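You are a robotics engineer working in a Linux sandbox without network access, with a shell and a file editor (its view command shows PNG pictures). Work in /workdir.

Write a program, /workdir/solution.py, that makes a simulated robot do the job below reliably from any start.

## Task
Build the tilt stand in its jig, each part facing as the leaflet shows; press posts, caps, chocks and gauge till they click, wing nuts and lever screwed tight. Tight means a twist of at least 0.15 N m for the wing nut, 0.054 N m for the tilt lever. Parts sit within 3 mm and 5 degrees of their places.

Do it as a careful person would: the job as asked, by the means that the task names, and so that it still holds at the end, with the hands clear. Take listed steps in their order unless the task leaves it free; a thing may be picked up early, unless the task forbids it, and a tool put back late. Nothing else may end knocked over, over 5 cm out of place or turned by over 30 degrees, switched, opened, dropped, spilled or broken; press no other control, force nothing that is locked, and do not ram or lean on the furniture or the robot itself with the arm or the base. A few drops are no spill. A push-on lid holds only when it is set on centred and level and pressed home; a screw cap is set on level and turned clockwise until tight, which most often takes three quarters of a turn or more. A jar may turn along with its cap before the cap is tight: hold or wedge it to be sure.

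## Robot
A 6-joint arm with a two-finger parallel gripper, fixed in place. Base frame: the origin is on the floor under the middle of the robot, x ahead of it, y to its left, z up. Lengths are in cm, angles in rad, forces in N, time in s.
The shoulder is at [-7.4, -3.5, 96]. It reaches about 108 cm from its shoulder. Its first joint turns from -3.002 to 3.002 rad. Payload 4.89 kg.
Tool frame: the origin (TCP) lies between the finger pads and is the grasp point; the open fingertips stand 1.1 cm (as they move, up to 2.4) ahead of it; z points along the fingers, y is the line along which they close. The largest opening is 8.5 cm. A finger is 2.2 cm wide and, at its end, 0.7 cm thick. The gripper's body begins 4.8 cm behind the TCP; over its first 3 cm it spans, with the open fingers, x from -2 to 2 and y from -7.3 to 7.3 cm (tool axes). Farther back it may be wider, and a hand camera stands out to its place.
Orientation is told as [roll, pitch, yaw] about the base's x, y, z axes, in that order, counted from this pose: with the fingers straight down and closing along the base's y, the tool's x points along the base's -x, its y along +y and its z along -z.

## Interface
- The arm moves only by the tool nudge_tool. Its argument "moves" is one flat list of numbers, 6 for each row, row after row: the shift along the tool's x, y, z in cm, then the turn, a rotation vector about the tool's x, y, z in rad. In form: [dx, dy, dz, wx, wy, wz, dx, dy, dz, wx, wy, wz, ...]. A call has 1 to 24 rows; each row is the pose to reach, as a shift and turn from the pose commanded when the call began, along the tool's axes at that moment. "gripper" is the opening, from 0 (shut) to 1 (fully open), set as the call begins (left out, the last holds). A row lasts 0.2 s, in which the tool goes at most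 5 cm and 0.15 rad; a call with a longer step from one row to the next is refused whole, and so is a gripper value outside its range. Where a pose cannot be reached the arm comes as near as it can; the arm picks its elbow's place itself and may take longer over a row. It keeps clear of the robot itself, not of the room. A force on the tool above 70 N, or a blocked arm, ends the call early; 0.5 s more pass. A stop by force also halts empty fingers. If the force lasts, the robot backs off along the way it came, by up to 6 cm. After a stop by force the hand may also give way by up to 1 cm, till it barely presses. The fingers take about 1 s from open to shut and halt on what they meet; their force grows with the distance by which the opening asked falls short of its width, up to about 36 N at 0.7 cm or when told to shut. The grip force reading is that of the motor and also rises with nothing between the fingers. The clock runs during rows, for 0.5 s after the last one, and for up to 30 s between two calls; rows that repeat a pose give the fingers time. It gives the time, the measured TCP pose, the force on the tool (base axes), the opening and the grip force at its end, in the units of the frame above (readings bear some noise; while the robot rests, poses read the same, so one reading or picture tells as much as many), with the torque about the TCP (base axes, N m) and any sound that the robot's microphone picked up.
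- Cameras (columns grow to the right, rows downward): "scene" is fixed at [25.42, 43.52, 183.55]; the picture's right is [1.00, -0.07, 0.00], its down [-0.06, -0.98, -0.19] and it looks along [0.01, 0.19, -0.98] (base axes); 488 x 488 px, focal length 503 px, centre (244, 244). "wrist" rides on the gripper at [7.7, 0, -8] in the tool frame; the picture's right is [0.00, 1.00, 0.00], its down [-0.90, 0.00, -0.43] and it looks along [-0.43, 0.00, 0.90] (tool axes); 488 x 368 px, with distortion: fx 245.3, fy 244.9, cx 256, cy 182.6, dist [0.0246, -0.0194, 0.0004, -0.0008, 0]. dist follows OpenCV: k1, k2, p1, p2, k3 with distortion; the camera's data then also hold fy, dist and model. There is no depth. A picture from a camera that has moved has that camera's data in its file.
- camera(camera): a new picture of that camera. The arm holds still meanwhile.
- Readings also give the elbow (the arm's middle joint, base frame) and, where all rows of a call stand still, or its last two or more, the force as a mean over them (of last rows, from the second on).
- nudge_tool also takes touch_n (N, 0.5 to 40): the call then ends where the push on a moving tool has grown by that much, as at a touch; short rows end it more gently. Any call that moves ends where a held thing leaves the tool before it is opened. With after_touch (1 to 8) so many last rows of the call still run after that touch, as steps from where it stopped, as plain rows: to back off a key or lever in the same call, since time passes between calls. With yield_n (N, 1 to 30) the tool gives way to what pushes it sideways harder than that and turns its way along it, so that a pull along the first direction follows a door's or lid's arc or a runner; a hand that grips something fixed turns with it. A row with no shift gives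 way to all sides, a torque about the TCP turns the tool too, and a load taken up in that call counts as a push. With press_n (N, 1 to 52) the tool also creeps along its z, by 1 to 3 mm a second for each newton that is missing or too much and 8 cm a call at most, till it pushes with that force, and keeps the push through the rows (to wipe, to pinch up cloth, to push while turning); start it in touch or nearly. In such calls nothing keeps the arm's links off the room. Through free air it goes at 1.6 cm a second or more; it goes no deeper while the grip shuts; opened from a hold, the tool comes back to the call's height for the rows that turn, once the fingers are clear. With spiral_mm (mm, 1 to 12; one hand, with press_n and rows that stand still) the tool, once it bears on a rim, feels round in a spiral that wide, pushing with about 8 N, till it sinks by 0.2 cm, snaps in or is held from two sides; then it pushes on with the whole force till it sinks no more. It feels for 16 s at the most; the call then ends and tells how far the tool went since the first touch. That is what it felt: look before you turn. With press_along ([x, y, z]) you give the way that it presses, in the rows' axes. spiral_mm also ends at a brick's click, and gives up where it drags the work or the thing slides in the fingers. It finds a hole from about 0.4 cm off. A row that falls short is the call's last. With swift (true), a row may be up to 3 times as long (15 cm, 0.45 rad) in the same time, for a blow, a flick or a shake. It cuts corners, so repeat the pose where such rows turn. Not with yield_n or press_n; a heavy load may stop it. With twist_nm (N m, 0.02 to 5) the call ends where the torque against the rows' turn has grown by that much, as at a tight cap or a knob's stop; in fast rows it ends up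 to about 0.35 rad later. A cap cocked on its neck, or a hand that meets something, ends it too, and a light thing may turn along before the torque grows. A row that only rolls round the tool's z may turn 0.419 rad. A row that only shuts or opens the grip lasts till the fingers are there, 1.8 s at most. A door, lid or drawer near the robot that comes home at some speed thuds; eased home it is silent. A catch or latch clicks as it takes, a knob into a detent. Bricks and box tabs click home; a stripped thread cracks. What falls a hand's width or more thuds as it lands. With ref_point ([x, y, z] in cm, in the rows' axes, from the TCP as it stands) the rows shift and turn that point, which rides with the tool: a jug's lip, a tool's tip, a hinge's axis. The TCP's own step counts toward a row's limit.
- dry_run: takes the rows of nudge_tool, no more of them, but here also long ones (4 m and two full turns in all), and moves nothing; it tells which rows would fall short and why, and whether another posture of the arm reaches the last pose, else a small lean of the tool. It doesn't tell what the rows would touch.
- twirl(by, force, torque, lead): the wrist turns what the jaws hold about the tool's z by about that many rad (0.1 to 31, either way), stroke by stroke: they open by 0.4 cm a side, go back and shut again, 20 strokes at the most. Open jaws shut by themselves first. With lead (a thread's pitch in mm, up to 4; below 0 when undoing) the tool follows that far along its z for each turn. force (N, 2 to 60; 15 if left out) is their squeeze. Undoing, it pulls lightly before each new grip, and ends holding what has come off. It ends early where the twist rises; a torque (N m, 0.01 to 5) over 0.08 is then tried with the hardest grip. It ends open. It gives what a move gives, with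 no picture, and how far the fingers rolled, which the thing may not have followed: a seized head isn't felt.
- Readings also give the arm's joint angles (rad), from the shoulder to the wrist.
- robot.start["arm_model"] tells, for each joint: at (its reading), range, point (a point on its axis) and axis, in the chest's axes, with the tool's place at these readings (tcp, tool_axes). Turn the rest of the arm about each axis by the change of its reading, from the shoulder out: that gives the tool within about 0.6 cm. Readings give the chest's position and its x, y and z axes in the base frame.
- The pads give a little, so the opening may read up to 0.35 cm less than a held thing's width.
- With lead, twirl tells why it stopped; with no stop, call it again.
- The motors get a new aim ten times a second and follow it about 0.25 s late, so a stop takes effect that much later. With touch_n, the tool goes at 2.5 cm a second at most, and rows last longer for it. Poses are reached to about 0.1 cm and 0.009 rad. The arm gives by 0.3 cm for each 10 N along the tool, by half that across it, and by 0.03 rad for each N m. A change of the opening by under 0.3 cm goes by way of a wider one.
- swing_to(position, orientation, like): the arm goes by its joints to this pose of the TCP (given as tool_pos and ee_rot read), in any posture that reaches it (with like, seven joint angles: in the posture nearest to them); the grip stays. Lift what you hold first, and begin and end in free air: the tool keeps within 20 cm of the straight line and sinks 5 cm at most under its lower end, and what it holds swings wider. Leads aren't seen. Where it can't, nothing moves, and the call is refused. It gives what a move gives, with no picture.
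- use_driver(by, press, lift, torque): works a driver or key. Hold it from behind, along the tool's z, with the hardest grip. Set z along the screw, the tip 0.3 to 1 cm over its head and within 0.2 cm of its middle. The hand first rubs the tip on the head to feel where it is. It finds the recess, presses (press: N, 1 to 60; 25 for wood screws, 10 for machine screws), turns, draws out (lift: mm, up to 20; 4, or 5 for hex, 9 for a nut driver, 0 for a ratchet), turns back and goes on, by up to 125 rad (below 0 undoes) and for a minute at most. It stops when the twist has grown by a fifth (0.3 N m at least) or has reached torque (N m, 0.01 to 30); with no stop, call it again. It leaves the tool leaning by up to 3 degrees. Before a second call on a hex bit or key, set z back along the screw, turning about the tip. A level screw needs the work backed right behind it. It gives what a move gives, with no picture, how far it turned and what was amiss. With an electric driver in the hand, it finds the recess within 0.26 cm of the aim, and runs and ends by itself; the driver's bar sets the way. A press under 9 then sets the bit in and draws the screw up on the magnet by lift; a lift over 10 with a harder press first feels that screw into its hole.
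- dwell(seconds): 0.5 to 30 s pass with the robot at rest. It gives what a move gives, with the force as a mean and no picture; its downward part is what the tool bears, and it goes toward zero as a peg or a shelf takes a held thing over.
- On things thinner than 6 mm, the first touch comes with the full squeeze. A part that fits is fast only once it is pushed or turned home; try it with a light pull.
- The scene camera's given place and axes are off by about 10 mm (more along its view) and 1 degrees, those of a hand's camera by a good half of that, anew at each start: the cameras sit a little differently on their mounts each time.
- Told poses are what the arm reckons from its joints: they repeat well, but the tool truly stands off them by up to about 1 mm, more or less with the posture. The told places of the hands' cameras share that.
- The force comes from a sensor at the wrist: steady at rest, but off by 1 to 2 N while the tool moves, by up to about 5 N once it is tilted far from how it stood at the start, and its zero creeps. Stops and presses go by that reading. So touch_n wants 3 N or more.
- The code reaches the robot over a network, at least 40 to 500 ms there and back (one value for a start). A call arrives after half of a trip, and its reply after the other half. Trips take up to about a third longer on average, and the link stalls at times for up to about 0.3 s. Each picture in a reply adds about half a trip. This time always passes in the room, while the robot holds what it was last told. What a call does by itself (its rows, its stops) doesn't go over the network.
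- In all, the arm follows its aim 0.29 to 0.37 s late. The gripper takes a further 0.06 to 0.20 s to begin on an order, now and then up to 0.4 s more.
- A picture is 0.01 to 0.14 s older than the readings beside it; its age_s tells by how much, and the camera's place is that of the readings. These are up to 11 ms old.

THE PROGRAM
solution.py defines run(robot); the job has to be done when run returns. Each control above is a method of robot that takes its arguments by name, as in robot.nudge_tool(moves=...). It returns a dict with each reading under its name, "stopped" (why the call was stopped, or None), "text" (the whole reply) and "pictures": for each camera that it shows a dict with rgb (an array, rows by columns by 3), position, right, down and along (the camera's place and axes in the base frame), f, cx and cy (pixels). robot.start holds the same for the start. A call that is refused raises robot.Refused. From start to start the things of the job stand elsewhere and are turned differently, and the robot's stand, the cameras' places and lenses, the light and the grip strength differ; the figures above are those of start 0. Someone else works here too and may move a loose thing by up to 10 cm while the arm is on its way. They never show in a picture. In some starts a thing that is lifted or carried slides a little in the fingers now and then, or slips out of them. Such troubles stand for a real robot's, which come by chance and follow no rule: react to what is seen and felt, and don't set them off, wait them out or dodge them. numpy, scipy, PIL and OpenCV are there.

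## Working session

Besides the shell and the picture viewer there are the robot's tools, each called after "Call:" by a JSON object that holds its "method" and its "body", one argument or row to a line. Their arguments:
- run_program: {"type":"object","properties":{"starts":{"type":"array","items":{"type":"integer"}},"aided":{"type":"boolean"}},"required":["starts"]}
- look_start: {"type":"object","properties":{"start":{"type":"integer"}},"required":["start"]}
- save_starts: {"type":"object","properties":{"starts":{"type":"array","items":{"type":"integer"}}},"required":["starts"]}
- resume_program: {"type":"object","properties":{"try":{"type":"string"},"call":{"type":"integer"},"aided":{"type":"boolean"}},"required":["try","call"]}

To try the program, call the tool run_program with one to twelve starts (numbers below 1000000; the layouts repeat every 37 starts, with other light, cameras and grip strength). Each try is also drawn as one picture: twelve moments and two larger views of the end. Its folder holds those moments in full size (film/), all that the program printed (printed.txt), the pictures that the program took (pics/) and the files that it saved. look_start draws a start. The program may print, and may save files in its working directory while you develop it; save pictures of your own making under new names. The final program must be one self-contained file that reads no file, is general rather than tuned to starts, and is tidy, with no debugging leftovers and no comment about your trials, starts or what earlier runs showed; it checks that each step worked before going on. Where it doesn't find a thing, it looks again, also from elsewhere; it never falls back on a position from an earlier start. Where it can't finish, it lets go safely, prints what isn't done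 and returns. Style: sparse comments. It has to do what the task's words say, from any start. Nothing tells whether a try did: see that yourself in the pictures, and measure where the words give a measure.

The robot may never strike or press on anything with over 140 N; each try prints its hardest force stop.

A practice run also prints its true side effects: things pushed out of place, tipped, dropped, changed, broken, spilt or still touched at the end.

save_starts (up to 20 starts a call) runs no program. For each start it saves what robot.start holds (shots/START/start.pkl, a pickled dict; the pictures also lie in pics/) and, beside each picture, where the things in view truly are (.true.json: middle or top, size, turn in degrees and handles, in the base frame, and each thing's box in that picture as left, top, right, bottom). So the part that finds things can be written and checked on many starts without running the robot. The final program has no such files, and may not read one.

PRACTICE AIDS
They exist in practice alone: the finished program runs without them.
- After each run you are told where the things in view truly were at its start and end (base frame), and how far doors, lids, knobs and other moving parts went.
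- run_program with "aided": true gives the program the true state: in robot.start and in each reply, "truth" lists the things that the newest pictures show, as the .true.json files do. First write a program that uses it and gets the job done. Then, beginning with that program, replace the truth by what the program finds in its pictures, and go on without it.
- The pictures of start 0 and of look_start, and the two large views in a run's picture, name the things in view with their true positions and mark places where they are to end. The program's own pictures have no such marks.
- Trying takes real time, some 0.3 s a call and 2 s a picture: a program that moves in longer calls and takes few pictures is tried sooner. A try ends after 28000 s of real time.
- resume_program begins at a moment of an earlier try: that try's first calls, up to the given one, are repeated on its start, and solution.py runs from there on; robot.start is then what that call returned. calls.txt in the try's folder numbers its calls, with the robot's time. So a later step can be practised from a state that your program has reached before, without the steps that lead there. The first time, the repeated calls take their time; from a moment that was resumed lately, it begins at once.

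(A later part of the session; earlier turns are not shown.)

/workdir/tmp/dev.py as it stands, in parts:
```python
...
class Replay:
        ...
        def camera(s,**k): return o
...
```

Call:
{"method": "run_program", "body": {
  "starts": [1000,1001,1002,1003,1004,1005,1006,1007,1008,1009,1010,1011],
  "aided": false
}}

```text
start 1000: the program ran to its end; ended at 1027 s after 562 calls; force stops 0; side effects: none; picture: runs/025_start1000/film.png
truly, at the start (base frame, cm): bearing upright middle [64.8, 40.5, 78.9], turned 26.0 degrees; thick washer middle [52.8, 41.2, 76.8], turned -45.0 degrees; bearing upright middle [50.0, 54.8, 78.1], turned -94.0 degrees; thick washer middle [57.2, 45.6, 76.8], turned -45.0 degrees; tilt platform middle [99.5, 21.3, 78.0], turned -45.0 degrees; wing nut middle [60.5, 48.2, 76.7], turned 171.0 degrees; rest post middle [83.1, 12.4, 78.5], turned -45.0 degrees; wing nut middle [53.8, 60.6, 74.9], turned -92.0 degrees; rest post middle [86.6, 8.8, 78.5], turned -45.0 degrees; bearing cap middle [42.3, 47.7, 74.7], turned -82.0 degrees; wheel chock middle [70.9, 43.6, 76.6], turned 140.0 degrees; bearing cap middle [72.0, 56.3, 76.5], turned 142.0 degrees; wheel chock middle [88.5, 36.5, 76.6], turned 9.0 degrees; angle gauge middle [68.8, 48.2, 77.3], turned 7.0 degrees; tilt lever middle [87.7, 14.1, 79.2], turned 91.0 degrees; stand base middle [78.1, 30.1, 77.3], turned -45.0 degrees
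truly, at the end (base frame, cm): bearing upright middle [73.1, 37.4, 79.8], turned -45.0 degrees; thick washer middle [88.0, 27.5, 77.6], turned -98.0 degrees; bearing upright middle [85.5, 24.9, 79.8], turned -45.0 degrees; thick washer middle [75.6, 40.0, 77.6], turned -68.0 degrees; tilt platform middle [77.6, 28.4, 82.5], turned -45.0 degrees; wing nut middle [75.6, 40.0, 78.7], turned 146.0 degrees; wing nut middle [88.0, 27.5, 78.7], turned 136.0 degrees; bearing cap middle [84.3, 23.8, 83.0], turned -45.0 degrees; wheel chock middle [73.0, 32.4, 83.5], turned 134.0 degrees; bearing cap middle [71.9, 36.3, 83.0], turned -46.0 degrees; wheel chock middle [80.4, 24.9, 83.5], turned 135.0 degrees; angle gauge middle [73.0, 25.0, 84.1], turned -45.0 degrees; tilt lever middle [85.7, 22.4, 85.8], turned -4.0 degrees; stand base middle [78.1, 30.1, 77.3], turned -45.0 degrees; blue project board middle [79.9, 31.8, 75.8], turned -45.0 degrees; tilt stand leaflet middle [98.6, 53.0, 87.3], turned -46.0 degrees
The tilt stand is built.
Clicks: 7. Twists: left wing nut 0.44 N m, right wing nut 0.41 N m, lever 0.39 N m

start 1001: the program ran to its end; ended at 1062 s after 543 calls; force stops 0; side effects: none; picture: runs/025_start1001/film.png
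truly, at the start (base frame, cm): bearing upright middle [54.5, 21.4, 78.9], turned 93.0 degrees; thick washer middle [45.8, 34.2, 76.8], turned -45.0 degrees; bearing upright middle [40.4, 30.3, 77.1], turned 46.0 degrees; thick washer middle [50.1, 38.5, 76.8], turned -45.0 degrees; tilt platform middle [92.4, 14.2, 78.0], turned -45.0 degrees; wing nut middle [58.6, 54.2, 76.7], turned 68.0 degrees; rest post middle [76.0, 5.3, 78.5], turned -45.0 degrees; wing nut middle [51.5, 30.5, 76.7], turned 18.0 degrees; rest post middle [79.5, 1.8, 78.5], turned -45.0 degrees; bearing cap middle [49.8, 49.1, 76.5], turned 107.0 degrees; wheel chock middle [53.7, 55.9, 75.8], turned 13.0 degrees; bearing cap middle [63.3, 53.7, 76.5], turned 140.0 degrees; wheel chock middle [40.5, 43.3, 74.8], turned 173.0 degrees; angle gauge middle [42.5, 49.0, 75.5], turned 7.0 degrees; tilt lever middle [92.1, -2.7, 79.2], turned -27.0 degrees
truly, at the end (base frame, cm): bearing upright middle [66.0, 30.4, 79.8], turned -45.0 degrees; thick washer middle [81.0, 20.4, 77.6], turned 52.0 degrees; bearing upright middle [78.4, 17.9, 79.8], turned -45.0 degrees; thick washer middle [68.6, 32.8, 77.6], turned -78.0 degrees; tilt platform middle [70.5, 21.3, 82.5], turned -45.0 degrees; wing nut middle [80.9, 20.4, 78.7], turned 131.0 degrees; wing nut middle [68.5, 32.9, 78.7], turned 141.0 degrees; bearing cap middle [77.3, 16.7, 83.0], turned 135.0 degrees; wheel chock middle [73.3, 17.8, 83.5], turned 134.0 degrees; bearing cap middle [64.8, 29.2, 83.0], turned 135.0 degrees; wheel chock middle [65.9, 25.4, 83.5], turned -46.0 degrees; angle gauge middle [65.9, 18.0, 84.1], turned -45.0 degrees; tilt lever middle [78.6, 15.4, 85.8], turned -44.0 degrees; stand base middle [71.0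, 23.0, 77.3], turned -45.0 degrees; blue project board middle [72.8, 24.7, 75.8], turned -45.0 degrees; tilt stand leaflet middle [100.1, 39.5, 87.3], turned -52.0 degrees
The tilt stand is built.
Clicks: 7. Twists: left wing nut 0.44 N m, right wing nut 0.42 N m, lever 0.50 N m

start 1002: the program ran to its end; ended at 943 s after 543 calls; force stops 0; side effects: none; picture: runs/025_start1002/film.png
truly, at the start (base frame, cm): bearing upright middle [56.6, 30.5, 78.9], turned -45.0 degrees; thick washer middle [45.8, 34.2, 76.8], turned -45.0 degrees; bearing upright middle [47.8, 29.6, 78.9], turned 156.0 degrees; thick washer middle [50.1, 38.5, 76.8], turned -45.0 degrees; tilt platform middle [92.4, 14.2, 78.0], turned -45.0 degrees; wing nut middle [69.2, 40.3, 76.7], turned -30.0 degrees; rest post middle [76.0, 5.3, 78.5], turned -45.0 degrees; wing nut middle [35.9, 35.5, 74.9], turned -169.0 degrees; rest post middle [79.5, 1.8, 78.5], turned -45.0 degrees; bearing cap middle [61.7, 42.2, 76.5], turned -64.0 degrees; wheel chock middle [84.4, 29.8, 76.6], turned 139.0 degrees; bearing cap middle [59.8, 15.3, 76.5], turned -67.0 degrees; wheel chock middle [36.5, 42.4, 74.8], turned -102.0 degrees; angle gauge middle [56.9, 56.8, 77.3], turned 27.0 degrees; tilt lever middle [81.5, 7.9, 79.2], turned 130.0 degrees; stand base middle [71.1, 23.0, 77.3], turned -45.0 degrees
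truly, at the end (base frame, cm): bearing upright middle [66.0, 30.4, 79.8], turned -45.0 degrees; thick washer middle [81.0, 20.4, 77.6], turned -44.0 degrees; bearing upright middle [78.4, 17.9, 79.8], turned -45.0 degrees; thick washer middle [68.5, 32.9, 77.6], turned -51.0 degrees; tilt platform middle [70.4, 21.3, 82.5], turned -45.0 degrees; wing nut middle [68.5, 32.9, 78.7], turned -37.0 degrees; wing nut middle [80.9, 20.4, 78.7], turned -45.0 degrees; bearing cap middle [64.8, 29.2, 83.0], turned -45.0 degrees; wheel chock middle [65.9, 25.4, 83.5], turned -45.0 degrees; bearing cap middle [77.3, 16.7, 83.0], turned 135.0 degrees; wheel chock middle [73.3, 17.8, 83.5], turned 135.0 degrees; angle gauge middle [65.9, 18.0, 84.1], turned -45.0 degrees; tilt lever middle [78.5, 15.4, 85.8], turned -55.0 degrees; stand base middle [71.0, 23.0, 77.3], turned -45.0 degrees; blue project board middle [72.8, 24.7, 75.8], turned -45.0 degrees; tilt stand leaflet middle [94.2, 45.9, 87.3], turned -46.0 degrees
The tilt stand is built.
Clicks: 7. Twists: left wing nut 0.44 N m, right wing nut 0.43 N m, lever 0.22 N m

start 1003: the program ran to its end; ended at 1033 s after 593 calls; force stops 0; side effects: none; picture: runs/025_start1003/film.png
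truly, at the start (base frame, cm): bearing upright middle [48.1, 41.2, 78.9], turned -80.0 degrees; thick washer middle [38.7, 41.2, 76.8], turned -45.0 degrees; bearing upright middle [47.8, 58.2, 78.9], turned -71.0 degrees; thick washer middle [43.1, 45.6, 76.8], turned -45.0 degrees; tilt platform middle [85.3, 21.3, 78.0], turned -45.0 degrees; wing nut middle [43.9, 63.7, 74.9], turned -111.0 degrees; rest post middle [68.9, 12.4, 78.5], turned -45.0 degrees; wing nut middle [36.0, 36.4, 74.7], turned 118.0 degrees; rest post middle [72.5, 8.8, 78.5], turned -45.0 degrees; bearing cap middle [39.2, 48.1, 76.5], turned -136.0 degrees; wheel chock middle [64.5, 44.8, 76.6], turned 135.0 degrees; bearing cap middle [71.0, 41.7, 76.5], turned 139.0 degrees; wheel chock middle [45.7, 26.7, 74.8], turned -152.0 degrees; angle gauge middle [32.5, 44.3, 77.3], turned -16.0 degrees; tilt lever middle [60.3, 13.1, 77.4], turned 133.0 degrees; stand base middle [64.0, 30.1, 77.3], turned -45.0 degrees
truly, at the end (base frame, cm): bearing upright middle [59.0, 37.4, 79.8], turned -45.0 degrees; thick washer middle [73.9, 27.5, 77.6], turned -44.0 degrees; bearing upright middle [71.3, 25.0, 79.8], turned -45.0 degrees; thick washer middle [61.5, 40.0, 77.6], turned -74.0 degrees; tilt platform middle [63.4, 28.4, 82.5], turned -45.0 degrees; wing nut middle [61.5, 40.0, 78.7], turned 149.0 degrees; wing nut middle [73.9, 27.5, 78.7], turned 133.0 degrees; bearing cap middle [70.2, 23.8, 83.0], turned 135.0 degrees; wheel chock middle [66.3, 24.9, 83.5], turned 135.0 degrees; bearing cap middle [57.8, 36.3, 83.0], turned -45.0 degrees; wheel chock middle [58.9, 32.5, 83.5], turned -45.0 degrees; angle gauge middle [58.9, 25.0, 84.1], turned -45.0 degrees; tilt lever middle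 [71.5, 22.5, 85.8], turned -126.0 degrees; stand base middle [64.0, 30.1, 77.3], turned -45.0 degrees; blue project board middle [65.8, 31.8, 75.8], turned -45.0 degrees; tilt stand leaflet middle [83.9, 55.9, 87.3], turned -49.0 degrees
The tilt stand is built.
Clicks: 7. Twists: left wing nut 0.42 N m, right wing nut 0.48 N m, lever 0.31 N m

start 1004: the program ran to its end; ended at 981 s after 571 calls; force stops 0; side effects: none; picture: runs/025_start1004/film.png
truly, at the start (base frame, cm): bearing upright middle [45.4, 57.8, 77.1], turned -14.0 degrees; thick washer middle [45.8, 41.2, 76.8], turned -45.0 degrees; bearing upright middle [52.6, 31.6, 78.9], turned -115.0 degrees; thick washer middle [50.1, 45.6, 76.8], turned -45.0 degrees; tilt platform middle [92.4, 21.3, 78.0], turned -45.0 degrees; wing nut middle [56.0, 64.1, 74.9], turned 53.0 degrees; rest post middle [76.0, 12.4, 78.5], turned -45.0 degrees; wing nut middle [76.3, 40.7, 76.7], turned -171.0 degrees; rest post middle [79.5, 8.8, 78.5], turned -45.0 degrees; bearing cap middle [43.0, 45.1, 76.5], turned -170.0 degrees; wheel chock middle [64.7, 61.0, 76.6], turned -164.0 degrees; bearing cap middle [67.3, 64.5, 74.7], turned -152.0 degrees; wheel chock middle [52.8, 40.7, 76.6], turned -86.0 degrees; angle gauge middle [69.7, 55.6, 77.3], turned -40.0 degrees; tilt lever middle [82.3, 14.7, 79.2], turned -135.0 degrees
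truly, at the end (base frame, cm): bearing upright middle [78.4, 24.9, 79.8], turned -45.0 degrees; thick washer middle [81.0, 27.5, 77.6], turned -101.0 degrees; bearing upright middle [66.0, 37.4, 79.8], turned -45.0 degrees; thick washer middle [68.5, 40.0, 77.6], turned -143.0 degrees; tilt platform middle [70.5, 28.4, 82.5], turned -45.0 degrees; wing nut middle [81.0, 27.5, 78.7], turned -37.0 degrees; wing nut middle [68.6, 40.0, 78.7], turned 155.0 degrees; bearing cap middle [64.9, 36.3, 83.0], turned 135.0 degrees; wheel chock middle [73.4, 24.9, 83.5], turned -46.0 degrees; bearing cap middle [77.3, 23.8, 83.0], turned 134.0 degrees; wheel chock middle [65.9, 32.5, 83.5], turned -46.0 degrees; angle gauge middle [65.9, 25.0, 84.1], turned -45.0 degrees; tilt lever middle [78.6, 22.5, 85.8], turned 174.0 degrees; stand base middle [71.1, 30.1, 77.3], turned -45.0 degrees; blue project board middle [72.8, 31.8, 75.8], turned -45.0 degrees; tilt stand leaflet middle [91.8, 52.6, 87.3], turned -44.0 degrees
The tilt stand is built.
Clicks: 7. Twists: left wing nut 0.40 N m, right wing nut 0.41 N m, lever 0.22 N m

start 1005: the program ran to its end; ended at 971 s after 572 calls; force stops 0; side effects: none; picture: runs/025_start1005/film.png
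truly, at the start (base frame, cm): bearing upright middle [68.0, 47.9, 78.9], turned 132.0 degrees; thick washer middle [45.8, 41.2, 76.8], turned -45.0 degrees; bearing upright middle [56.9, 42.4, 78.9], turned -25.0 degrees; thick washer middle [50.1, 45.6, 76.8], turned -45.0 degrees; tilt platform middle [92.4, 21.3, 78.0], turned -45.0 degrees; wing nut middle [44.9, 54.2, 74.7], turned -157.0 degrees; rest post middle [76.0, 12.4, 78.5], turned -45.0 degrees; wing nut middle [42.6, 36.6, 74.9], turned -92.0 degrees; rest post middle [79.5, 8.8, 78.5], turned -45.0 degrees; bearing cap middle [52.0, 64.1, 74.7], turned 119.0 degrees; wheel chock middle [51.1, 57.2, 76.6], turned -76.0 degrees; bearing cap middle [39.5, 44.0, 76.5], turned -38.0 degrees; wheel chock middle [85.6, 38.0, 76.6], turned 127.0 degrees; angle gauge middle [36.8, 51.8, 75.5], turned 83.0 degrees; tilt lever middle [71.6, 6.9, 77.4], turned 111.0 degrees; stand base middle [71.1, 30.1, 77.3], turned -45.0 degrees
truly, at the end (base frame, cm): bearing upright middle [78.5, 25.0, 79.8], turned -45.0 degrees; thick washer middle [81.1, 27.5, 77.6], turned -73.0 degrees; bearing upright middle [66.0, 37.4, 79.8], turned -45.0 degrees; thick washer middle [68.6, 39.9, 77.6], turned -158.0 degrees; tilt platform middle [70.6, 28.3, 82.5], turned -45.0 degrees; wing nut middle [81.0, 27.5, 78.7], turned 135.0 degrees; wing nut middle [68.6, 39.9, 78.7], turned 152.0 degrees; bearing cap middle [77.4, 23.8, 83.0], turned 135.0 degrees; wheel chock middle [73.5, 24.9, 83.5], turned -45.0 degrees; bearing cap middle [64.9, 36.2, 83.0], turned 134.0 degrees; wheel chock middle [66.0, 32.4, 83.5], turned 135.0 degrees; angle gauge middle [66.1, 24.9, 84.1], turned -46.0 degrees; tilt lever middle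 [78.8, 22.5, 85.8], turned -162.0 degrees; stand base middle [71.1, 30.0, 77.3], turned -45.0 degrees; blue project board middle [72.8, 31.8, 75.8], turned -45.0 degrees; tilt stand leaflet middle [91.0, 55.4, 87.3], turned -41.0 degrees
The tilt stand is built.
Clicks: 7. Twists: left wing nut 0.41 N m, right wing nut 0.47 N m, lever 0.25 N m

start 1006: the program ran to its end; ended at 1003 s after 614 calls; force stops 0; side effects: none; picture: runs/025_start1006/film.png
truly, at the start (base frame, cm): bearing upright middle [44.8, 50.1, 78.9], turned -106.0 degrees; thick washer middle [42.2, 37.7, 76.8], turned -45.0 degrees; bearing upright middle [48.6, 32.5, 78.9], turned 64.0 degrees; thick washer middle [46.6, 42.1, 76.8], turned -45.0 degrees; tilt platform middle [88.9, 17.7, 78.0], turned -45.0 degrees; wing nut middle [53.5, 37.3, 76.7], turned 146.0 degrees; rest post middle [72.5, 8.8, 78.5], turned -45.0 degrees; wing nut middle [74.3, 34.6, 76.7], turned 91.0 degrees; rest post middle [76.0, 5.3, 78.5], turned -45.0 degrees; bearing cap middle [39.1, 31.3, 74.7], turned 38.0 degrees; wheel chock middle [46.5, 58.3, 74.8], turned 21.0 degrees; bearing cap middle [35.6, 50.4, 74.7], turned 149.0 degrees; wheel chock middle [80.4, 32.7, 76.6], turned -7.0 degrees; angle gauge middle [55.1, 59.6, 77.3], turned 82.0 degrees; tilt lever middle [58.8, 15.1, 77.4], turned -2.0 degrees; stand base middle [67.5, 26.5, 77.3], turned -45.0 degrees
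truly, at the end (base frame, cm): bearing upright middle [74.9, 21.3, 79.8], turned -45.0 degrees; thick washer middle [77.4, 23.9, 77.6], turned -99.0 degrees; bearing upright middle [62.4, 33.8, 79.8], turned -45.0 degrees; thick washer middle [65.0, 36.3, 77.6], turned -35.0 degrees; tilt platform middle [66.9, 24.8, 82.5], turned -45.0 degrees; wing nut middle [77.4, 23.9, 78.7], turned 138.0 degrees; wing nut middle [64.9, 36.4, 78.7], turned -32.0 degrees; bearing cap middle [73.7, 20.2, 83.0], turned -45.0 degrees; wheel chock middle [69.8, 21.3, 83.5], turned 135.0 degrees; bearing cap middle [61.3, 32.7, 83.0], turned -45.0 degrees; wheel chock middle [62.4, 28.8, 83.5], turned 135.0 degrees; angle gauge middle [62.4, 21.4, 84.1], turned -45.0 degrees; tilt lever middle [75.0, 18.8, 85.8], turned 133.0 degrees; stand base middle [67.5, 26.5, 77.3], turned -45.0 degrees; blue project board middle [69.2, 28.3, 75.8], turned -45.0 degrees; tilt stand leaflet middle [85.1, 51.7, 87.3], turned -45.0 degrees
The tilt stand is built.
Clicks: 7. Twists: left wing nut 0.47 N m, right wing nut 0.41 N m, lever 0.35 N m

start 1007: the program ran to its end; ended at 1188 s after 615 calls; force stops 0; side effects: none; picture: runs/025_start1007/film.png
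truly, at the start (base frame, cm): bearing upright middle [36.5, 43.6, 77.1], turned 82.0 degrees; thick washer middle [45.8, 34.2, 76.8], turned -45.0 degrees; bearing upright middle [57.5, 43.9, 78.9], turned -34.0 degrees; thick washer middle [50.1, 38.5, 76.8], turned -45.0 degrees; tilt platform middle [92.4, 14.2, 78.0], turned -45.0 degrees; wing nut middle [51.5, 46.7, 76.7], turned 160.0 degrees; rest post middle [76.0, 5.3, 78.5], turned -45.0 degrees; wing nut middle [49.7, 51.1, 74.9], turned -117.0 degrees; rest post middle [79.5, 1.8, 78.5], turned -45.0 degrees; bearing cap middle [65.8, 54.1, 76.5], turned -56.0 degrees; wheel chock middle [45.7, 25.6, 74.8], turned -133.0 degrees; bearing cap middle [61.7, 16.5, 76.5], turned 27.0 degrees; wheel chock middle [58.9, 54.4, 76.6], turned 179.0 degrees; angle gauge middle [77.2, 39.9, 77.3], turned 156.0 degrees; tilt lever middle [93.3, -4.2, 77.4], turned 59.0 degrees; stand base middle [71.1, 23.0, 77.3], turned -45.0 degrees
truly, at the end (base frame, cm): bearing upright middle [78.4, 17.9, 79.8], turned -45.0 degrees; thick washer middle [80.9, 20.5, 77.6], turned -131.0 degrees; bearing upright middle [66.0, 30.4, 79.8], turned -45.0 degrees; thick washer middle [68.5, 32.9, 77.6], turned -122.0 degrees; tilt platform middle [70.4, 21.4, 82.5], turned -45.0 degrees; wing nut middle [68.5, 32.9, 78.7], turned 142.0 degrees; wing nut middle [80.9, 20.4, 78.7], turned -54.0 degrees; bearing cap middle [77.3, 16.8, 83.0], turned -46.0 degrees; wheel chock middle [73.3, 17.9, 83.5], turned -45.0 degrees; bearing cap middle [64.9, 29.3, 83.0], turned -45.0 degrees; wheel chock middle [65.9, 25.4, 83.5], turned -45.0 degrees; angle gauge middle [65.9, 18.0, 84.1], turned -45.0 degrees; tilt lever middle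 [78.5, 15.4, 85.8], turned 137.0 degrees; stand base middle [71.0, 23.0, 77.3], turned -45.0 degrees; blue project board middle [72.8, 24.8, 75.8], turned -45.0 degrees; tilt stand leaflet middle [92.9, 48.9, 87.3], turned -48.0 degrees
The tilt stand is built.
Clicks: 7. Twists: left wing nut 0.45 N m, right wing nut 0.46 N m, lever 0.34 N m

start 1008: the program ran to its end; ended at 1216 s after 646 calls; force stops 0; side effects: none; picture: runs/025_start1008/film.png
truly, at the start (base frame, cm): bearing upright middle [66.6, 20.2, 77.1], turned -126.0 degrees; thick washer middle [49.3, 44.8, 76.8], turned -45.0 degrees; bearing upright middle [56.3, 33.1, 78.9], turned -156.0 degrees; thick washer middle [53.7, 49.1, 76.8], turned -45.0 degrees; tilt platform middle [96.0, 24.8, 78.0], turned -45.0 degrees; wing nut middle [53.0, 40.7, 76.7], turned -46.0 degrees; rest post middle [79.5, 15.9, 78.5], turned -45.0 degrees; wing nut middle [44.8, 46.5, 76.7], turned 18.0 degrees; rest post middle [83.1, 12.4, 78.5], turned -45.0 degrees; bearing cap middle [48.4, 53.5, 76.5], turned 50.0 degrees; wheel chock middle [71.9, 66.6, 74.8], turned 41.0 degrees; bearing cap middle [65.5, 64.7, 76.5], turned -138.0 degrees; wheel chock middle [78.9, 46.2, 76.6], turned 158.0 degrees; angle gauge middle [63.2, 43.3, 77.3], turned -168.0 degrees; tilt lever middle [95.5, 4.9, 77.4], turned -68.0 degrees
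truly, at the end (base frame, cm): bearing upright middle [81.9, 28.4, 79.8], turned -45.0 degrees; thick washer middle [84.4, 31.0, 77.6], turned -68.0 degrees; bearing upright middle [69.5, 40.9, 79.8], turned -45.0 degrees; thick washer middle [72.0, 43.5, 77.6], turned -23.0 degrees; tilt platform middle [74.0, 31.9, 82.5], turned -45.0 degrees; wing nut middle [72.0, 43.5, 78.7], turned -31.0 degrees; wing nut middle [84.4, 31.0, 78.7], turned 139.0 degrees; bearing cap middle [80.8, 27.3, 83.0], turned 134.0 degrees; wheel chock middle [76.8, 28.4, 83.5], turned -45.0 degrees; bearing cap middle [68.4, 39.8, 83.0], turned 135.0 degrees; wheel chock middle [69.4, 36.0, 83.5], turned -46.0 degrees; angle gauge middle [69.4, 28.6, 84.1], turned -46.0 degrees; tilt lever middle [82.0, 26.0, 85.8], turned -47.0 degrees; stand base middle [74.6, 33.6, 77.3], turned -45.0 degrees; blue project board middle [76.4, 35.3, 75.8], turned -45.0 degrees; tilt stand leaflet middle [101.7, 53.2, 87.3], turned -47.0 degrees
The tilt stand is built.
Clicks: 7. Twists: left wing nut 0.48 N m, right wing nut 0.45 N m, lever 0.18 N m

start 1009: the program ran to its end; ended at 1265 s after 703 calls; force stops 0; side effects: none; picture: runs/025_start1009/film.png
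truly, at the start (base frame, cm): bearing upright middle [47.5, 42.4, 78.9], turned 17.0 degrees; thick washer middle [42.2, 51.8, 76.8], turned -45.0 degrees; bearing upright middle [52.1, 52.8, 78.9], turned 138.0 degrees; thick washer middle [46.6, 56.2, 76.8], turned -45.0 degrees; tilt platform middle [91.2, 26.9, 77.8], turned -126.0 degrees; wing nut middle [35.4, 52.7, 74.9], turned -37.0 degrees; rest post middle [72.5, 23.0, 78.5], turned -45.0 degrees; wing nut middle [61.6, 60.6, 76.7], turned -131.0 degrees; rest post middle [76.0, 19.4, 78.5], turned -45.0 degrees; bearing cap middle [55.4, 68.7, 76.5], turned 15.0 degrees; wheel chock middle [54.3, 75.0, 76.6], turned 103.0 degrees; bearing cap middle [77.7, 49.1, 76.5], turned -126.0 degrees; wheel chock middle [35.1, 62.0, 74.8], turned -111.0 degrees; angle gauge middle [57.5, 34.3, 77.3], turned 59.0 degrees; tilt lever middle [77.4, 10.5, 77.4], turned -87.0 degrees
truly, at the end (base frame, cm): bearing upright middle [74.8, 35.5, 79.8], turned -45.0 degrees; thick washer middle [77.4, 38.1, 77.6], turned -11.0 degrees; bearing upright middle [62.4, 48.0, 79.8], turned -45.0 degrees; thick washer middle [64.9, 50.6, 77.6], turned -50.0 degrees; tilt platform middle [66.9, 39.0, 82.5], turned -45.0 degrees; wing nut middle [65.0, 50.5, 78.7], turned -29.0 degrees; wing nut middle [77.4, 38.1, 78.7], turned 143.0 degrees; bearing cap middle [73.7, 34.4, 83.0], turned -45.0 degrees; wheel chock middle [62.3, 43.0, 83.5], turned 135.0 degrees; bearing cap middle [61.3, 46.9, 83.0], turned -45.0 degrees; wheel chock middle [69.8, 35.5, 83.5], turned 135.0 degrees; angle gauge middle [62.4, 35.6, 84.1], turned -46.0 degrees; tilt lever middle [75.0, 33.1, 85.8], turned 44.0 degrees; stand base middle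 [67.5, 40.6, 77.3], turned -45.0 degrees; blue project board middle [69.3, 42.4, 75.8], turned -45.0 degrees; tilt stand leaflet middle [92.7, 63.8, 87.3], turned -56.0 degrees
The tilt stand is built.
Clicks: 7. Twists: left wing nut 0.48 N m, right wing nut 0.43 N m, lever 0.38 N m

start 1010: the program ran to its end; ended at 315 s after 226 calls; force stops 0; side effects: ts upright0 on the floor; picture: runs/025_start1010/film.png
truly, at the start (base frame, cm): bearing upright middle [33.2, 50.7, 77.1], turned -84.0 degrees; thick washer middle [8.2, 56.5, 76.8], turned 0.0 degrees; bearing upright middle [11.7, 80.3, 78.9], turned -156.0 degrees; thick washer middle [8.2, 62.7, 76.8], turned 0.0 degrees; tilt platform middle [55.3, 75.4, 78.0], turned 0.0 degrees; wing nut middle [20.9, 53.8, 76.7], turned -78.0 degrees; rest post middle [50.0, 57.5, 78.5], turned 0.0 degrees; wing nut middle [3.3, 82.6, 76.7], turned -75.0 degrees; rest post middle [55.0, 57.5, 78.5], turned 0.0 degrees; bearing cap middle [10.8, 50.6, 74.7], turned 88.0 degrees; wheel chock middle [-2.9, 75.3, 74.8], turned -92.0 degrees; bearing cap middle [2.0, 55.4, 76.5], turned -139.0 degrees; wheel chock middle [27.5, 56.5, 76.6], turned 97.0 degrees; angle gauge middle [22.1, 79.3, 77.3], turned -165.0 degrees; tilt lever middle [58.9, 63.2, 79.2], turned 164.0 degrees; stand base middle [34.0, 66.5, 77.3], turned 0.0 degrees
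truly, at the end (base frame, cm): bearing upright middle [-22.8, 34.3, 0.8], turned -63.0 degrees; thick washer middle [8.2, 56.5, 76.8], turned 0.0 degrees; bearing upright middle [25.2, 68.1, 79.8], turned 0.0 degrees; thick washer middle [8.2, 62.7, 76.8], turned 0.0 degrees; tilt platform middle [55.3, 75.4, 78.0], turned 0.0 degrees; wing nut middle [20.9, 53.8, 76.7], turned -78.0 degrees; rest post middle [50.0, 57.5, 78.5], turned 0.0 degrees; wing nut middle [3.3, 82.6, 76.7], turned -75.0 degrees; rest post middle [55.0, 57.5, 78.5], turned 0.0 degrees; bearing cap middle [10.8, 50.6, 74.7], turned 88.0 degrees; wheel chock middle [-2.9, 75.3, 74.8], turned -92.0 degrees; bearing cap middle [2.0, 55.4, 76.5], turned -139.0 degrees; wheel chock middle [27.5, 56.5, 76.6], turned 97.0 degrees; angle gauge middle [22.1, 79.3, 77.3], turned -165.0 degrees; tilt lever middle [58.9, 63.2, 79.2], turned 164.0 degrees; tilt stand leaflet middle [27.3, 98.2, 87.3], turned -1.0 degrees
Stopped: no upright is found. Not done: right upright, left washer, right washer, left wing nut, right wing nut, left post, right post, platform, left cap, right cap, left chock, right chock, gauge, lever

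start 1011: the program ran to its end; ended at 1137 s after 688 calls; force stops 0; side effects: none; picture: runs/025_start1011/film.png
truly, at the start (base frame, cm): bearing upright middle [56.1, 54.4, 78.9], turned -49.0 degrees; thick washer middle [42.2, 44.8, 76.8], turned -45.0 degrees; bearing upright middle [37.8, 55.1, 78.4], turned -141.0 degrees; thick washer middle [46.6, 49.1, 76.8], turned -45.0 degrees; tilt platform middle [88.9, 24.8, 78.0], turned -45.0 degrees; wing nut middle [55.1, 62.7, 76.7], turned 111.0 degrees; rest post middle [72.5, 15.9, 78.5], turned -45.0 degrees; wing nut middle [73.0, 52.0, 76.7], turned -64.0 degrees; rest post middle [76.0, 12.4, 78.5], turned -45.0 degrees; bearing cap middle [54.9, 68.6, 76.5], turned 127.0 degrees; wheel chock middle [65.0, 67.0, 74.8], turned -128.0 degrees; bearing cap middle [81.7, 40.8, 76.5], turned 151.0 degrees; wheel chock middle [35.4, 48.4, 76.6], turned -149.0 degrees; angle gauge middle [46.3, 59.6, 77.3], turned -171.0 degrees; tilt lever middle [85.6, 9.3, 79.2], turned 0.0 degrees; stand base middle [67.5, 33.6, 77.3], turned -45.0 degrees
truly, at the end (base frame, cm): bearing upright middle [62.5, 41.0, 79.8], turned -45.0 degrees; thick washer middle [77.5, 31.0, 77.6], turned 129.0 degrees; bearing upright middle [74.9, 28.5, 79.8], turned -45.0 degrees; thick washer middle [65.0, 43.5, 77.6], turned 156.0 degrees; tilt platform middle [67.0, 31.9, 82.5], turned -45.0 degrees; wing nut middle [77.4, 31.0, 78.7], turned 135.0 degrees; wing nut middle [65.0, 43.5, 78.7], turned -30.0 degrees; bearing cap middle [73.8, 27.3, 83.0], turned 134.0 degrees; wheel chock middle [69.9, 28.4, 83.5], turned 135.0 degrees; bearing cap middle [61.3, 39.9, 83.0], turned -45.0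 degrees; wheel chock middle [62.4, 36.0, 83.5], turned 135.0 degrees; angle gauge middle [62.4, 28.5, 84.1], turned -45.0 degrees; tilt lever middle [75.1, 26.0, 85.8], turned -14.0 degrees; stand base middle [67.5, 33.6, 77.3], turned -45.0 degrees; blue project board middle [69.3, 35.4, 75.8], turned -45.0 degrees; tilt stand leaflet middle [91.4, 55.1, 87.3], turned -47.0 degrees
The tilt stand is built.
Clicks: 7. Twists: left wing nut 0.45 N m, right wing nut 0.46 N m, lever 0.49 N m
```

View /workdir/runs/025_start1010/film.png

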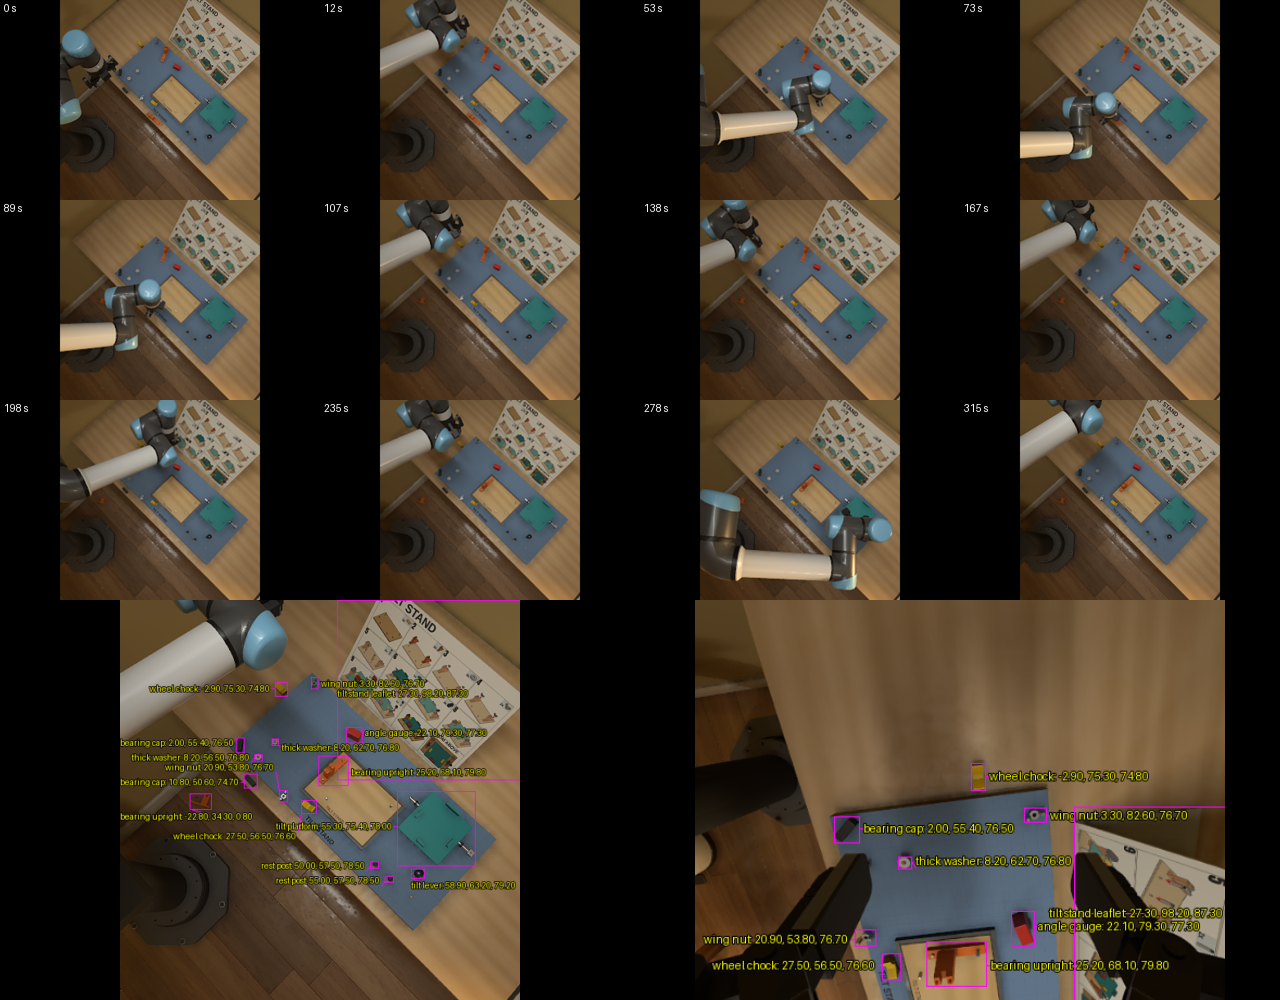

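```bash
cd /workdir && cp solution.py tmp/final_025.py && awk '{printf "%s:%s%s ", $1,$2,substr($4,1,1)}' runs/025_start1010/calls.txt | fold -w 200; echo; ls runs/025_start1010/pics | grep png | tr '\n' ' '; cat runs/025_start1010/pics/003_wrist.json
```

```text
1:0.1c 2:4.0n 3:4.1c 4:6.3n 5:6.5c 6:8.4n 7:8.4c 8:10.3n 9:10.4c 10:12.4n 11:12.5c 12:14.8n 13:14.9c 14:16.7n 15:16.8c 16:18.9n 17:19.0c 18:21.0n 19:21.1c 20:23.6n 21:23.6c 22:25.5n 23:25.6c 24:27.4n 
25:27.5c 26:29.4n 27:29.5c 28:53.5n 29:56.2n 30:57.8n 31:58.8n 32:62.2n 33:62.3c 34:64.9n 35:65.0c 36:67.8n 37:67.9c 38:72.6n 39:72.7c 40:73.9n 41:76.1n 42:77.3n 43:78.5n 44:79.7n 45:80.8n 46:82.4n 47
:83.6n 48:85.4n 49:87.3n 50:88.9d 51:90.0n 52:92.5n 53:92.6c 54:95.4n 55:95.5c 56:98.4n 57:98.5c 58:100.9n 59:101.0c 60:102.9n 61:103.0c 62:104.8n 63:104.9c 64:106.7n 65:106.8c 66:109.1n 67:109.2c 68:
111.0n 69:111.1c 70:113.1n 71:113.2c 72:115.3n 73:115.4c 74:117.8n 75:117.9c 76:119.7n 77:119.8c 78:121.7n 79:121.7c 80:123.6n 81:123.7c 82:129.7n 83:129.8c 84:131.6n 85:131.7c 86:134.2n 87:134.3c 88:
136.2n 89:136.2c 90:138.5n 91:138.6c 92:140.4n 93:140.7c 94:143.1n 95:143.2c 96:145.2n 97:145.3c 98:147.8n 99:147.9c 100:149.7n 101:149.8c 102:152.2n 103:152.3c 104:154.1n 105:154.2c 106:157.9n 107:15
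8.0c 108:159.8n 109:159.9c 110:162.2n 111:162.3c 112:164.3n 113:164.4c 114:166.7n 115:166.8c 116:168.6n 117:168.7c 118:171.2n 119:171.3c 120:173.3n 121:173.4c 122:175.9n 123:175.9c 124:177.8n 125:177.
9c 126:180.2n 127:180.2c 128:182.1n 129:182.2c 130:186.4n 131:186.5c 132:189.4n 133:189.4c 134:192.1n 135:192.2c 136:198.0n 137:198.1c 138:199.3n 139:201.5n 140:203.1n 141:204.6n 142:206.6n 143:212.3n
 144:213.2n 145:213.3c 146:214.6n 147:215.8n 148:217.0n 149:218.2n 150:223.5n 151:224.8n 152:226.6n 153:226.7c 154:229.3n 155:229.4c 156:231.4n 157:231.4c 158:233.3n 159:233.4c 160:235.4n 161:235.5c 1
62:237.8n 163:238.0c 164:239.8n 165:239.9c 166:242.0n 167:242.1c 168:244.1n 169:244.2c 170:246.6n 171:246.7c 172:248.6n 173:248.7c 174:250.5n 175:250.6c 176:252.4n 177:252.5c 178:258.4n 179:258.5c 180
:260.4n 181:260.5c 182:262.7n 183:262.8c 184:264.9n 185:265.0c 186:267.2n 187:267.3c 188:269.1n 189:269.2c 190:271.7n 191:271.8c 192:273.8n 193:273.9c 194:276.4n 195:276.4c 196:278.3n 197:278.4c 198:2
80.7n 199:280.8c 200:282.6n 201:282.7c 202:286.5n 203:286.6c 204:288.5n 205:288.6c 206:290.8n 207:290.9c 208:293.0n 209:293.1c 210:295.3n 211:295.4c 212:297.3n 213:297.4c 214:299.8n 215:299.9c 216:302
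.0n 217:302.1c 218:304.5n 219:304.6c 220:306.4n 221:306.5c 222:308.8n 223:308.9c 224:310.8n 225:310.8c 226:315.1n 
000_scene.png 000_wrist.png 001_scene.png 003_wrist.png 006_wrist.png 008_wrist.png 010_wrist.png 013_wrist.png 015_wrist.png 017_wrist.png 020_wrist.png 022_wrist.png 024_wrist.png 027_wrist.png 029_wrist.png 031_wrist.png 039_wrist.png 042_wrist.png 044_wrist.png 047_wrist.png 064_wrist.png 067_wrist.png 069_wrist.png 072_wrist.png 074_wrist.png 076_wrist.png 079_wrist.png 081_wrist.png 083_wrist.png 086_wrist.png 088_wrist.png 090_wrist.png 093_wrist.png 095_wrist.png 097_wrist.png 100_wrist.png 102_wrist.png 104_wrist.png 106_wrist.png 109_wrist.png 111_wrist.png 113_wrist.png 115_wrist.png 118_wrist.png 120_wrist.png 122_wrist.png 124_wrist.png 127_wrist.png 129_wrist.png 131_wrist.png 133_wrist.png 136_wrist.png 138_wrist.png 140_wrist.png 142_wrist.png 145_wrist.png 147_wrist.png 149_wrist.png 151_wrist.png 154_wrist.png 156_wrist.png 158_wrist.png 161_wrist.png 170_wrist.png 179_wrist.png 181_wrist.png 183_wrist.png 185_wrist.png 188_wrist.png 190_wrist.png 192_wrist.png 194_wrist.png 196_wrist.png 198_wrist.png 201_wrist.png 203_wrist.png 205_wrist.png 207_wrist.png 209_wrist.png 212_wrist.png 214_wrist.png 216_wrist.png 218_wrist.png 220_wrist.png 222_wrist.png 224_wrist.png 227_wrist.png 229_wrist.png 231_wrist.png 233_wrist.png 235_wrist.png 237_wrist.png 240_wrist.png 242_wrist.png 244_wrist.png 246_wrist.png 248_wrist.png 250_wrist.png 252_wrist.png 255_wrist.png 257_wrist.png {"position": [35.34, 61.74, 115.52], "right": [-1.0, -0.0003, 0.0038], "down": [0.0005, 0.9806, 0.1962], "along": [-0.0038, 0.1962, -0.9806], "f": 245.3, "cx": 256.0, "cy": 182.6, "fy": 244.9, "dist": [0.0246, -0.0194, 0.0004, -0.0008, 0], "model": "radial", "age_s": 0.112}
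```

```bash
cd /workdir && cat > solution.py <<'E'
def run(robot):
    print(robot.start['text'])
    r = robot.camera(camera='wrist')
    print([t for t in r.get('truth', []) if 'upright' in t['name']])
E
python3 - <<'E'
import cv2,numpy as np
ims=[cv2.imread(f'/workdir/runs/025_start1010/pics/{n}_wrist.png') for n in ('039','042','044','047')]
cv2.imwrite('/workdir/tmp/v.png',np.vstack([np.hstack(ims[:2]),np.hstack(ims[2:])]))
E
```

```text
(no output)
```

Call:
{"method": "resume_program", "body": {
  "try": "025_start1010",
  "call": 48,
  "aided": true
}}

```text
start 1010: the program ran to its end; ended at 86 s after 1 calls; force stops 0; side effects: ts upright0 is still touched; picture: runs/026_start1010/film.png
truly, at the start (base frame, cm): bearing upright middle [33.2, 50.7, 77.1], turned -84.0 degrees; thick washer middle [8.2, 56.5, 76.8], turned 0.0 degrees; bearing upright middle [11.7, 80.3, 78.9], turned -156.0 degrees; thick washer middle [8.2, 62.7, 76.8], turned 0.0 degrees; tilt platform middle [55.3, 75.4, 78.0], turned 0.0 degrees; wing nut middle [20.9, 53.8, 76.7], turned -78.0 degrees; rest post middle [50.0, 57.5, 78.5], turned 0.0 degrees; wing nut middle [3.3, 82.6, 76.7], turned -75.0 degrees; rest post middle [55.0, 57.5, 78.5], turned 0.0 degrees; bearing cap middle [10.8, 50.6, 74.7], turned 88.0 degrees; wheel chock middle [-2.9, 75.3, 74.8], turned -92.0 degrees; bearing cap middle [2.0, 55.4, 76.5], turned -139.0 degrees; wheel chock middle [27.5, 56.5, 76.6], turned 97.0 degrees; angle gauge middle [22.1, 79.3, 77.3], turned -165.0 degrees; tilt lever middle [58.9, 63.2, 79.2], turned 164.0 degrees; stand base middle [34.0, 66.5, 77.3], turned 0.0 degrees
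truly, at the end (base frame, cm): bearing upright middle [33.2, 50.6, 79.6], turned -84.0 degrees; thick washer middle [8.2, 56.5, 76.8], turned 0.0 degrees; bearing upright middle [11.7, 80.3, 78.9], turned -156.0 degrees; thick washer middle [8.2, 62.7, 76.8], turned 0.0 degrees; tilt platform middle [55.3, 75.4, 78.0], turned 0.0 degrees; wing nut middle [20.9, 53.8, 76.7], turned -78.0 degrees; rest post middle [50.0, 57.5, 78.5], turned 0.0 degrees; wing nut middle [3.3, 82.6, 76.7], turned -75.0 degrees; rest post middle [55.0, 57.5, 78.5], turned 0.0 degrees; bearing cap middle [10.8, 50.6, 74.7], turned 88.0 degrees; wheel chock middle [-2.9, 75.3, 74.8], turned -92.0 degrees; bearing cap middle [2.0, 55.4, 76.5], turned -139.0 degrees; wheel chock middle [27.5, 56.5, 76.6], turned 97.0 degrees; angle gauge middle [22.1, 79.3, 77.3], turned -165.0 degrees; tilt lever middle [58.9, 63.2, 79.2], turned 164.0 degrees; stand base middle [34.0, 66.5, 77.3], turned 0.0 degrees
clock: 85.4
tool_pos: [31.65, 50.47, 82.7]
ee_rot: [0.002, -0.002, 0.106]
force: [1.2, 0.0, -1.0]
torque: [0.0, 0.17, 0.0]
opening: 1.41
gripper_force: 25.8
joint angles: [0.862, 0.422, 0.0, 1.941, 2.365, 1.571, 0.754]
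elbow: [16.81, 13.71, 134.8]
joints allow a turn about the tool's z of: [2.269, -3.665]
chest position: [-0.0, 0.0, 96.01]
chest axes: [[1.0, 0.0, 0.0], [0.0, 1.0, 0.0], [0.0, 0.0, 1.0]]
[{'name': 'bearing upright', 'centre': [33.2, 50.6, 79.6], 'size': [1.8, 9.6, 6.2], 'yaw': -84.0, 'tilt': 0, 'foot_top_z': [76.5, 82.7]}, {'name': 'bearing upright', 'centre': [11.7, 80.3, 78.9], 'size': [1.8, 9.6, 6.2], 'yaw': -156.0, 'tilt': 0, 'foot_top_z': [75.8, 82.0]}]
```

Call:
{"method": "resume_program", "body": {
  "try": "025_start1010",
  "call": 49,
  "aided": true
}}

```text
start 1010: the program ran to its end; ended at 87 s after 1 calls; force stops 0; side effects: ts upright0 on the floor; picture: runs/027_start1010/film.png
truly, at the start (base frame, cm): bearing upright middle [33.2, 50.7, 77.1], turned -84.0 degrees; thick washer middle [8.2, 56.5, 76.8], turned 0.0 degrees; bearing upright middle [11.7, 80.3, 78.9], turned -156.0 degrees; thick washer middle [8.2, 62.7, 76.8], turned 0.0 degrees; tilt platform middle [55.3, 75.4, 78.0], turned 0.0 degrees; wing nut middle [20.9, 53.8, 76.7], turned -78.0 degrees; rest post middle [50.0, 57.5, 78.5], turned 0.0 degrees; wing nut middle [3.3, 82.6, 76.7], turned -75.0 degrees; rest post middle [55.0, 57.5, 78.5], turned 0.0 degrees; bearing cap middle [10.8, 50.6, 74.7], turned 88.0 degrees; wheel chock middle [-2.9, 75.3, 74.8], turned -92.0 degrees; bearing cap middle [2.0, 55.4, 76.5], turned -139.0 degrees; wheel chock middle [27.5, 56.5, 76.6], turned 97.0 degrees; angle gauge middle [22.1, 79.3, 77.3], turned -165.0 degrees; tilt lever middle [58.9, 63.2, 79.2], turned 164.0 degrees; stand base middle [34.0, 66.5, 77.3], turned 0.0 degrees
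truly, at the end (base frame, cm): bearing upright middle [-22.8, 34.2, 0.9], turned -61.0 degrees; thick washer middle [8.2, 56.5, 76.8], turned 0.0 degrees; bearing upright middle [11.7, 80.3, 78.9], turned -156.0 degrees; thick washer middle [8.2, 62.7, 76.8], turned 0.0 degrees; tilt platform middle [55.3, 75.4, 78.0], turned 0.0 degrees; wing nut middle [20.9, 53.8, 76.7], turned -78.0 degrees; rest post middle [50.0, 57.5, 78.5], turned 0.0 degrees; wing nut middle [3.3, 82.6, 76.7], turned -75.0 degrees; rest post middle [55.0, 57.5, 78.5], turned 0.0 degrees; wheel chock middle [-2.9, 75.3, 74.8], turned -92.0 degrees; bearing cap middle [2.0, 55.4, 76.5], turned -139.0 degrees; wheel chock middle [27.5, 56.5, 76.6], turned 97.0 degrees; angle gauge middle [22.1, 79.3, 77.3], turned -165.0 degrees; tilt lever middle [58.9, 63.2, 79.2], turned 164.0 degrees; stand base middle [34.0, 66.5, 77.3], turned 0.0 degrees; blue project board middle [34.0, 69.0, 75.8], turned 0.0 degrees
clock: 87.3
tool_pos: [30.2, 53.9, 87.28]
ee_rot: [0.002, -0.002, 0.428]
force: [0.4, 0.2, -0.6]
torque: [-0.02, 0.06, 0.0]
opening: 0.0
gripper_force: 19.9
joint angles: [0.92, 0.394, 0.0, 1.829, 2.225, 1.569, 0.492]
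elbow: [15.31, 13.41, 135.2]
joints allow a turn about the tool's z of: [2.443, -3.491]
chest position: [-0.01, 0.01, 96.01]
chest axes: [[1.0, 0.0001, 0.0001], [-0.0001, 1.0, -0.0001], [-0.0001, 0.0001, 1.0]]
heard: thud, thud
stopped in row 7: the held thing left the tool; the commanded pose is now the measured one
[{'name': 'bearing upright', 'centre': [-21.4, 34.4, 1.1], 'size': [1.8, 9.6, 6.2], 'yaw': -106.0, 'tilt': 94, 'foot_top_z': [-0.4, 2.7]}, {'name': 'bearing upright', 'centre': [11.7, 80.3, 78.9], 'size': [1.8, 9.6, 6.2], 'yaw': -156.0, 'tilt': 0, 'foot_top_z': [75.8, 82.0]}]
```

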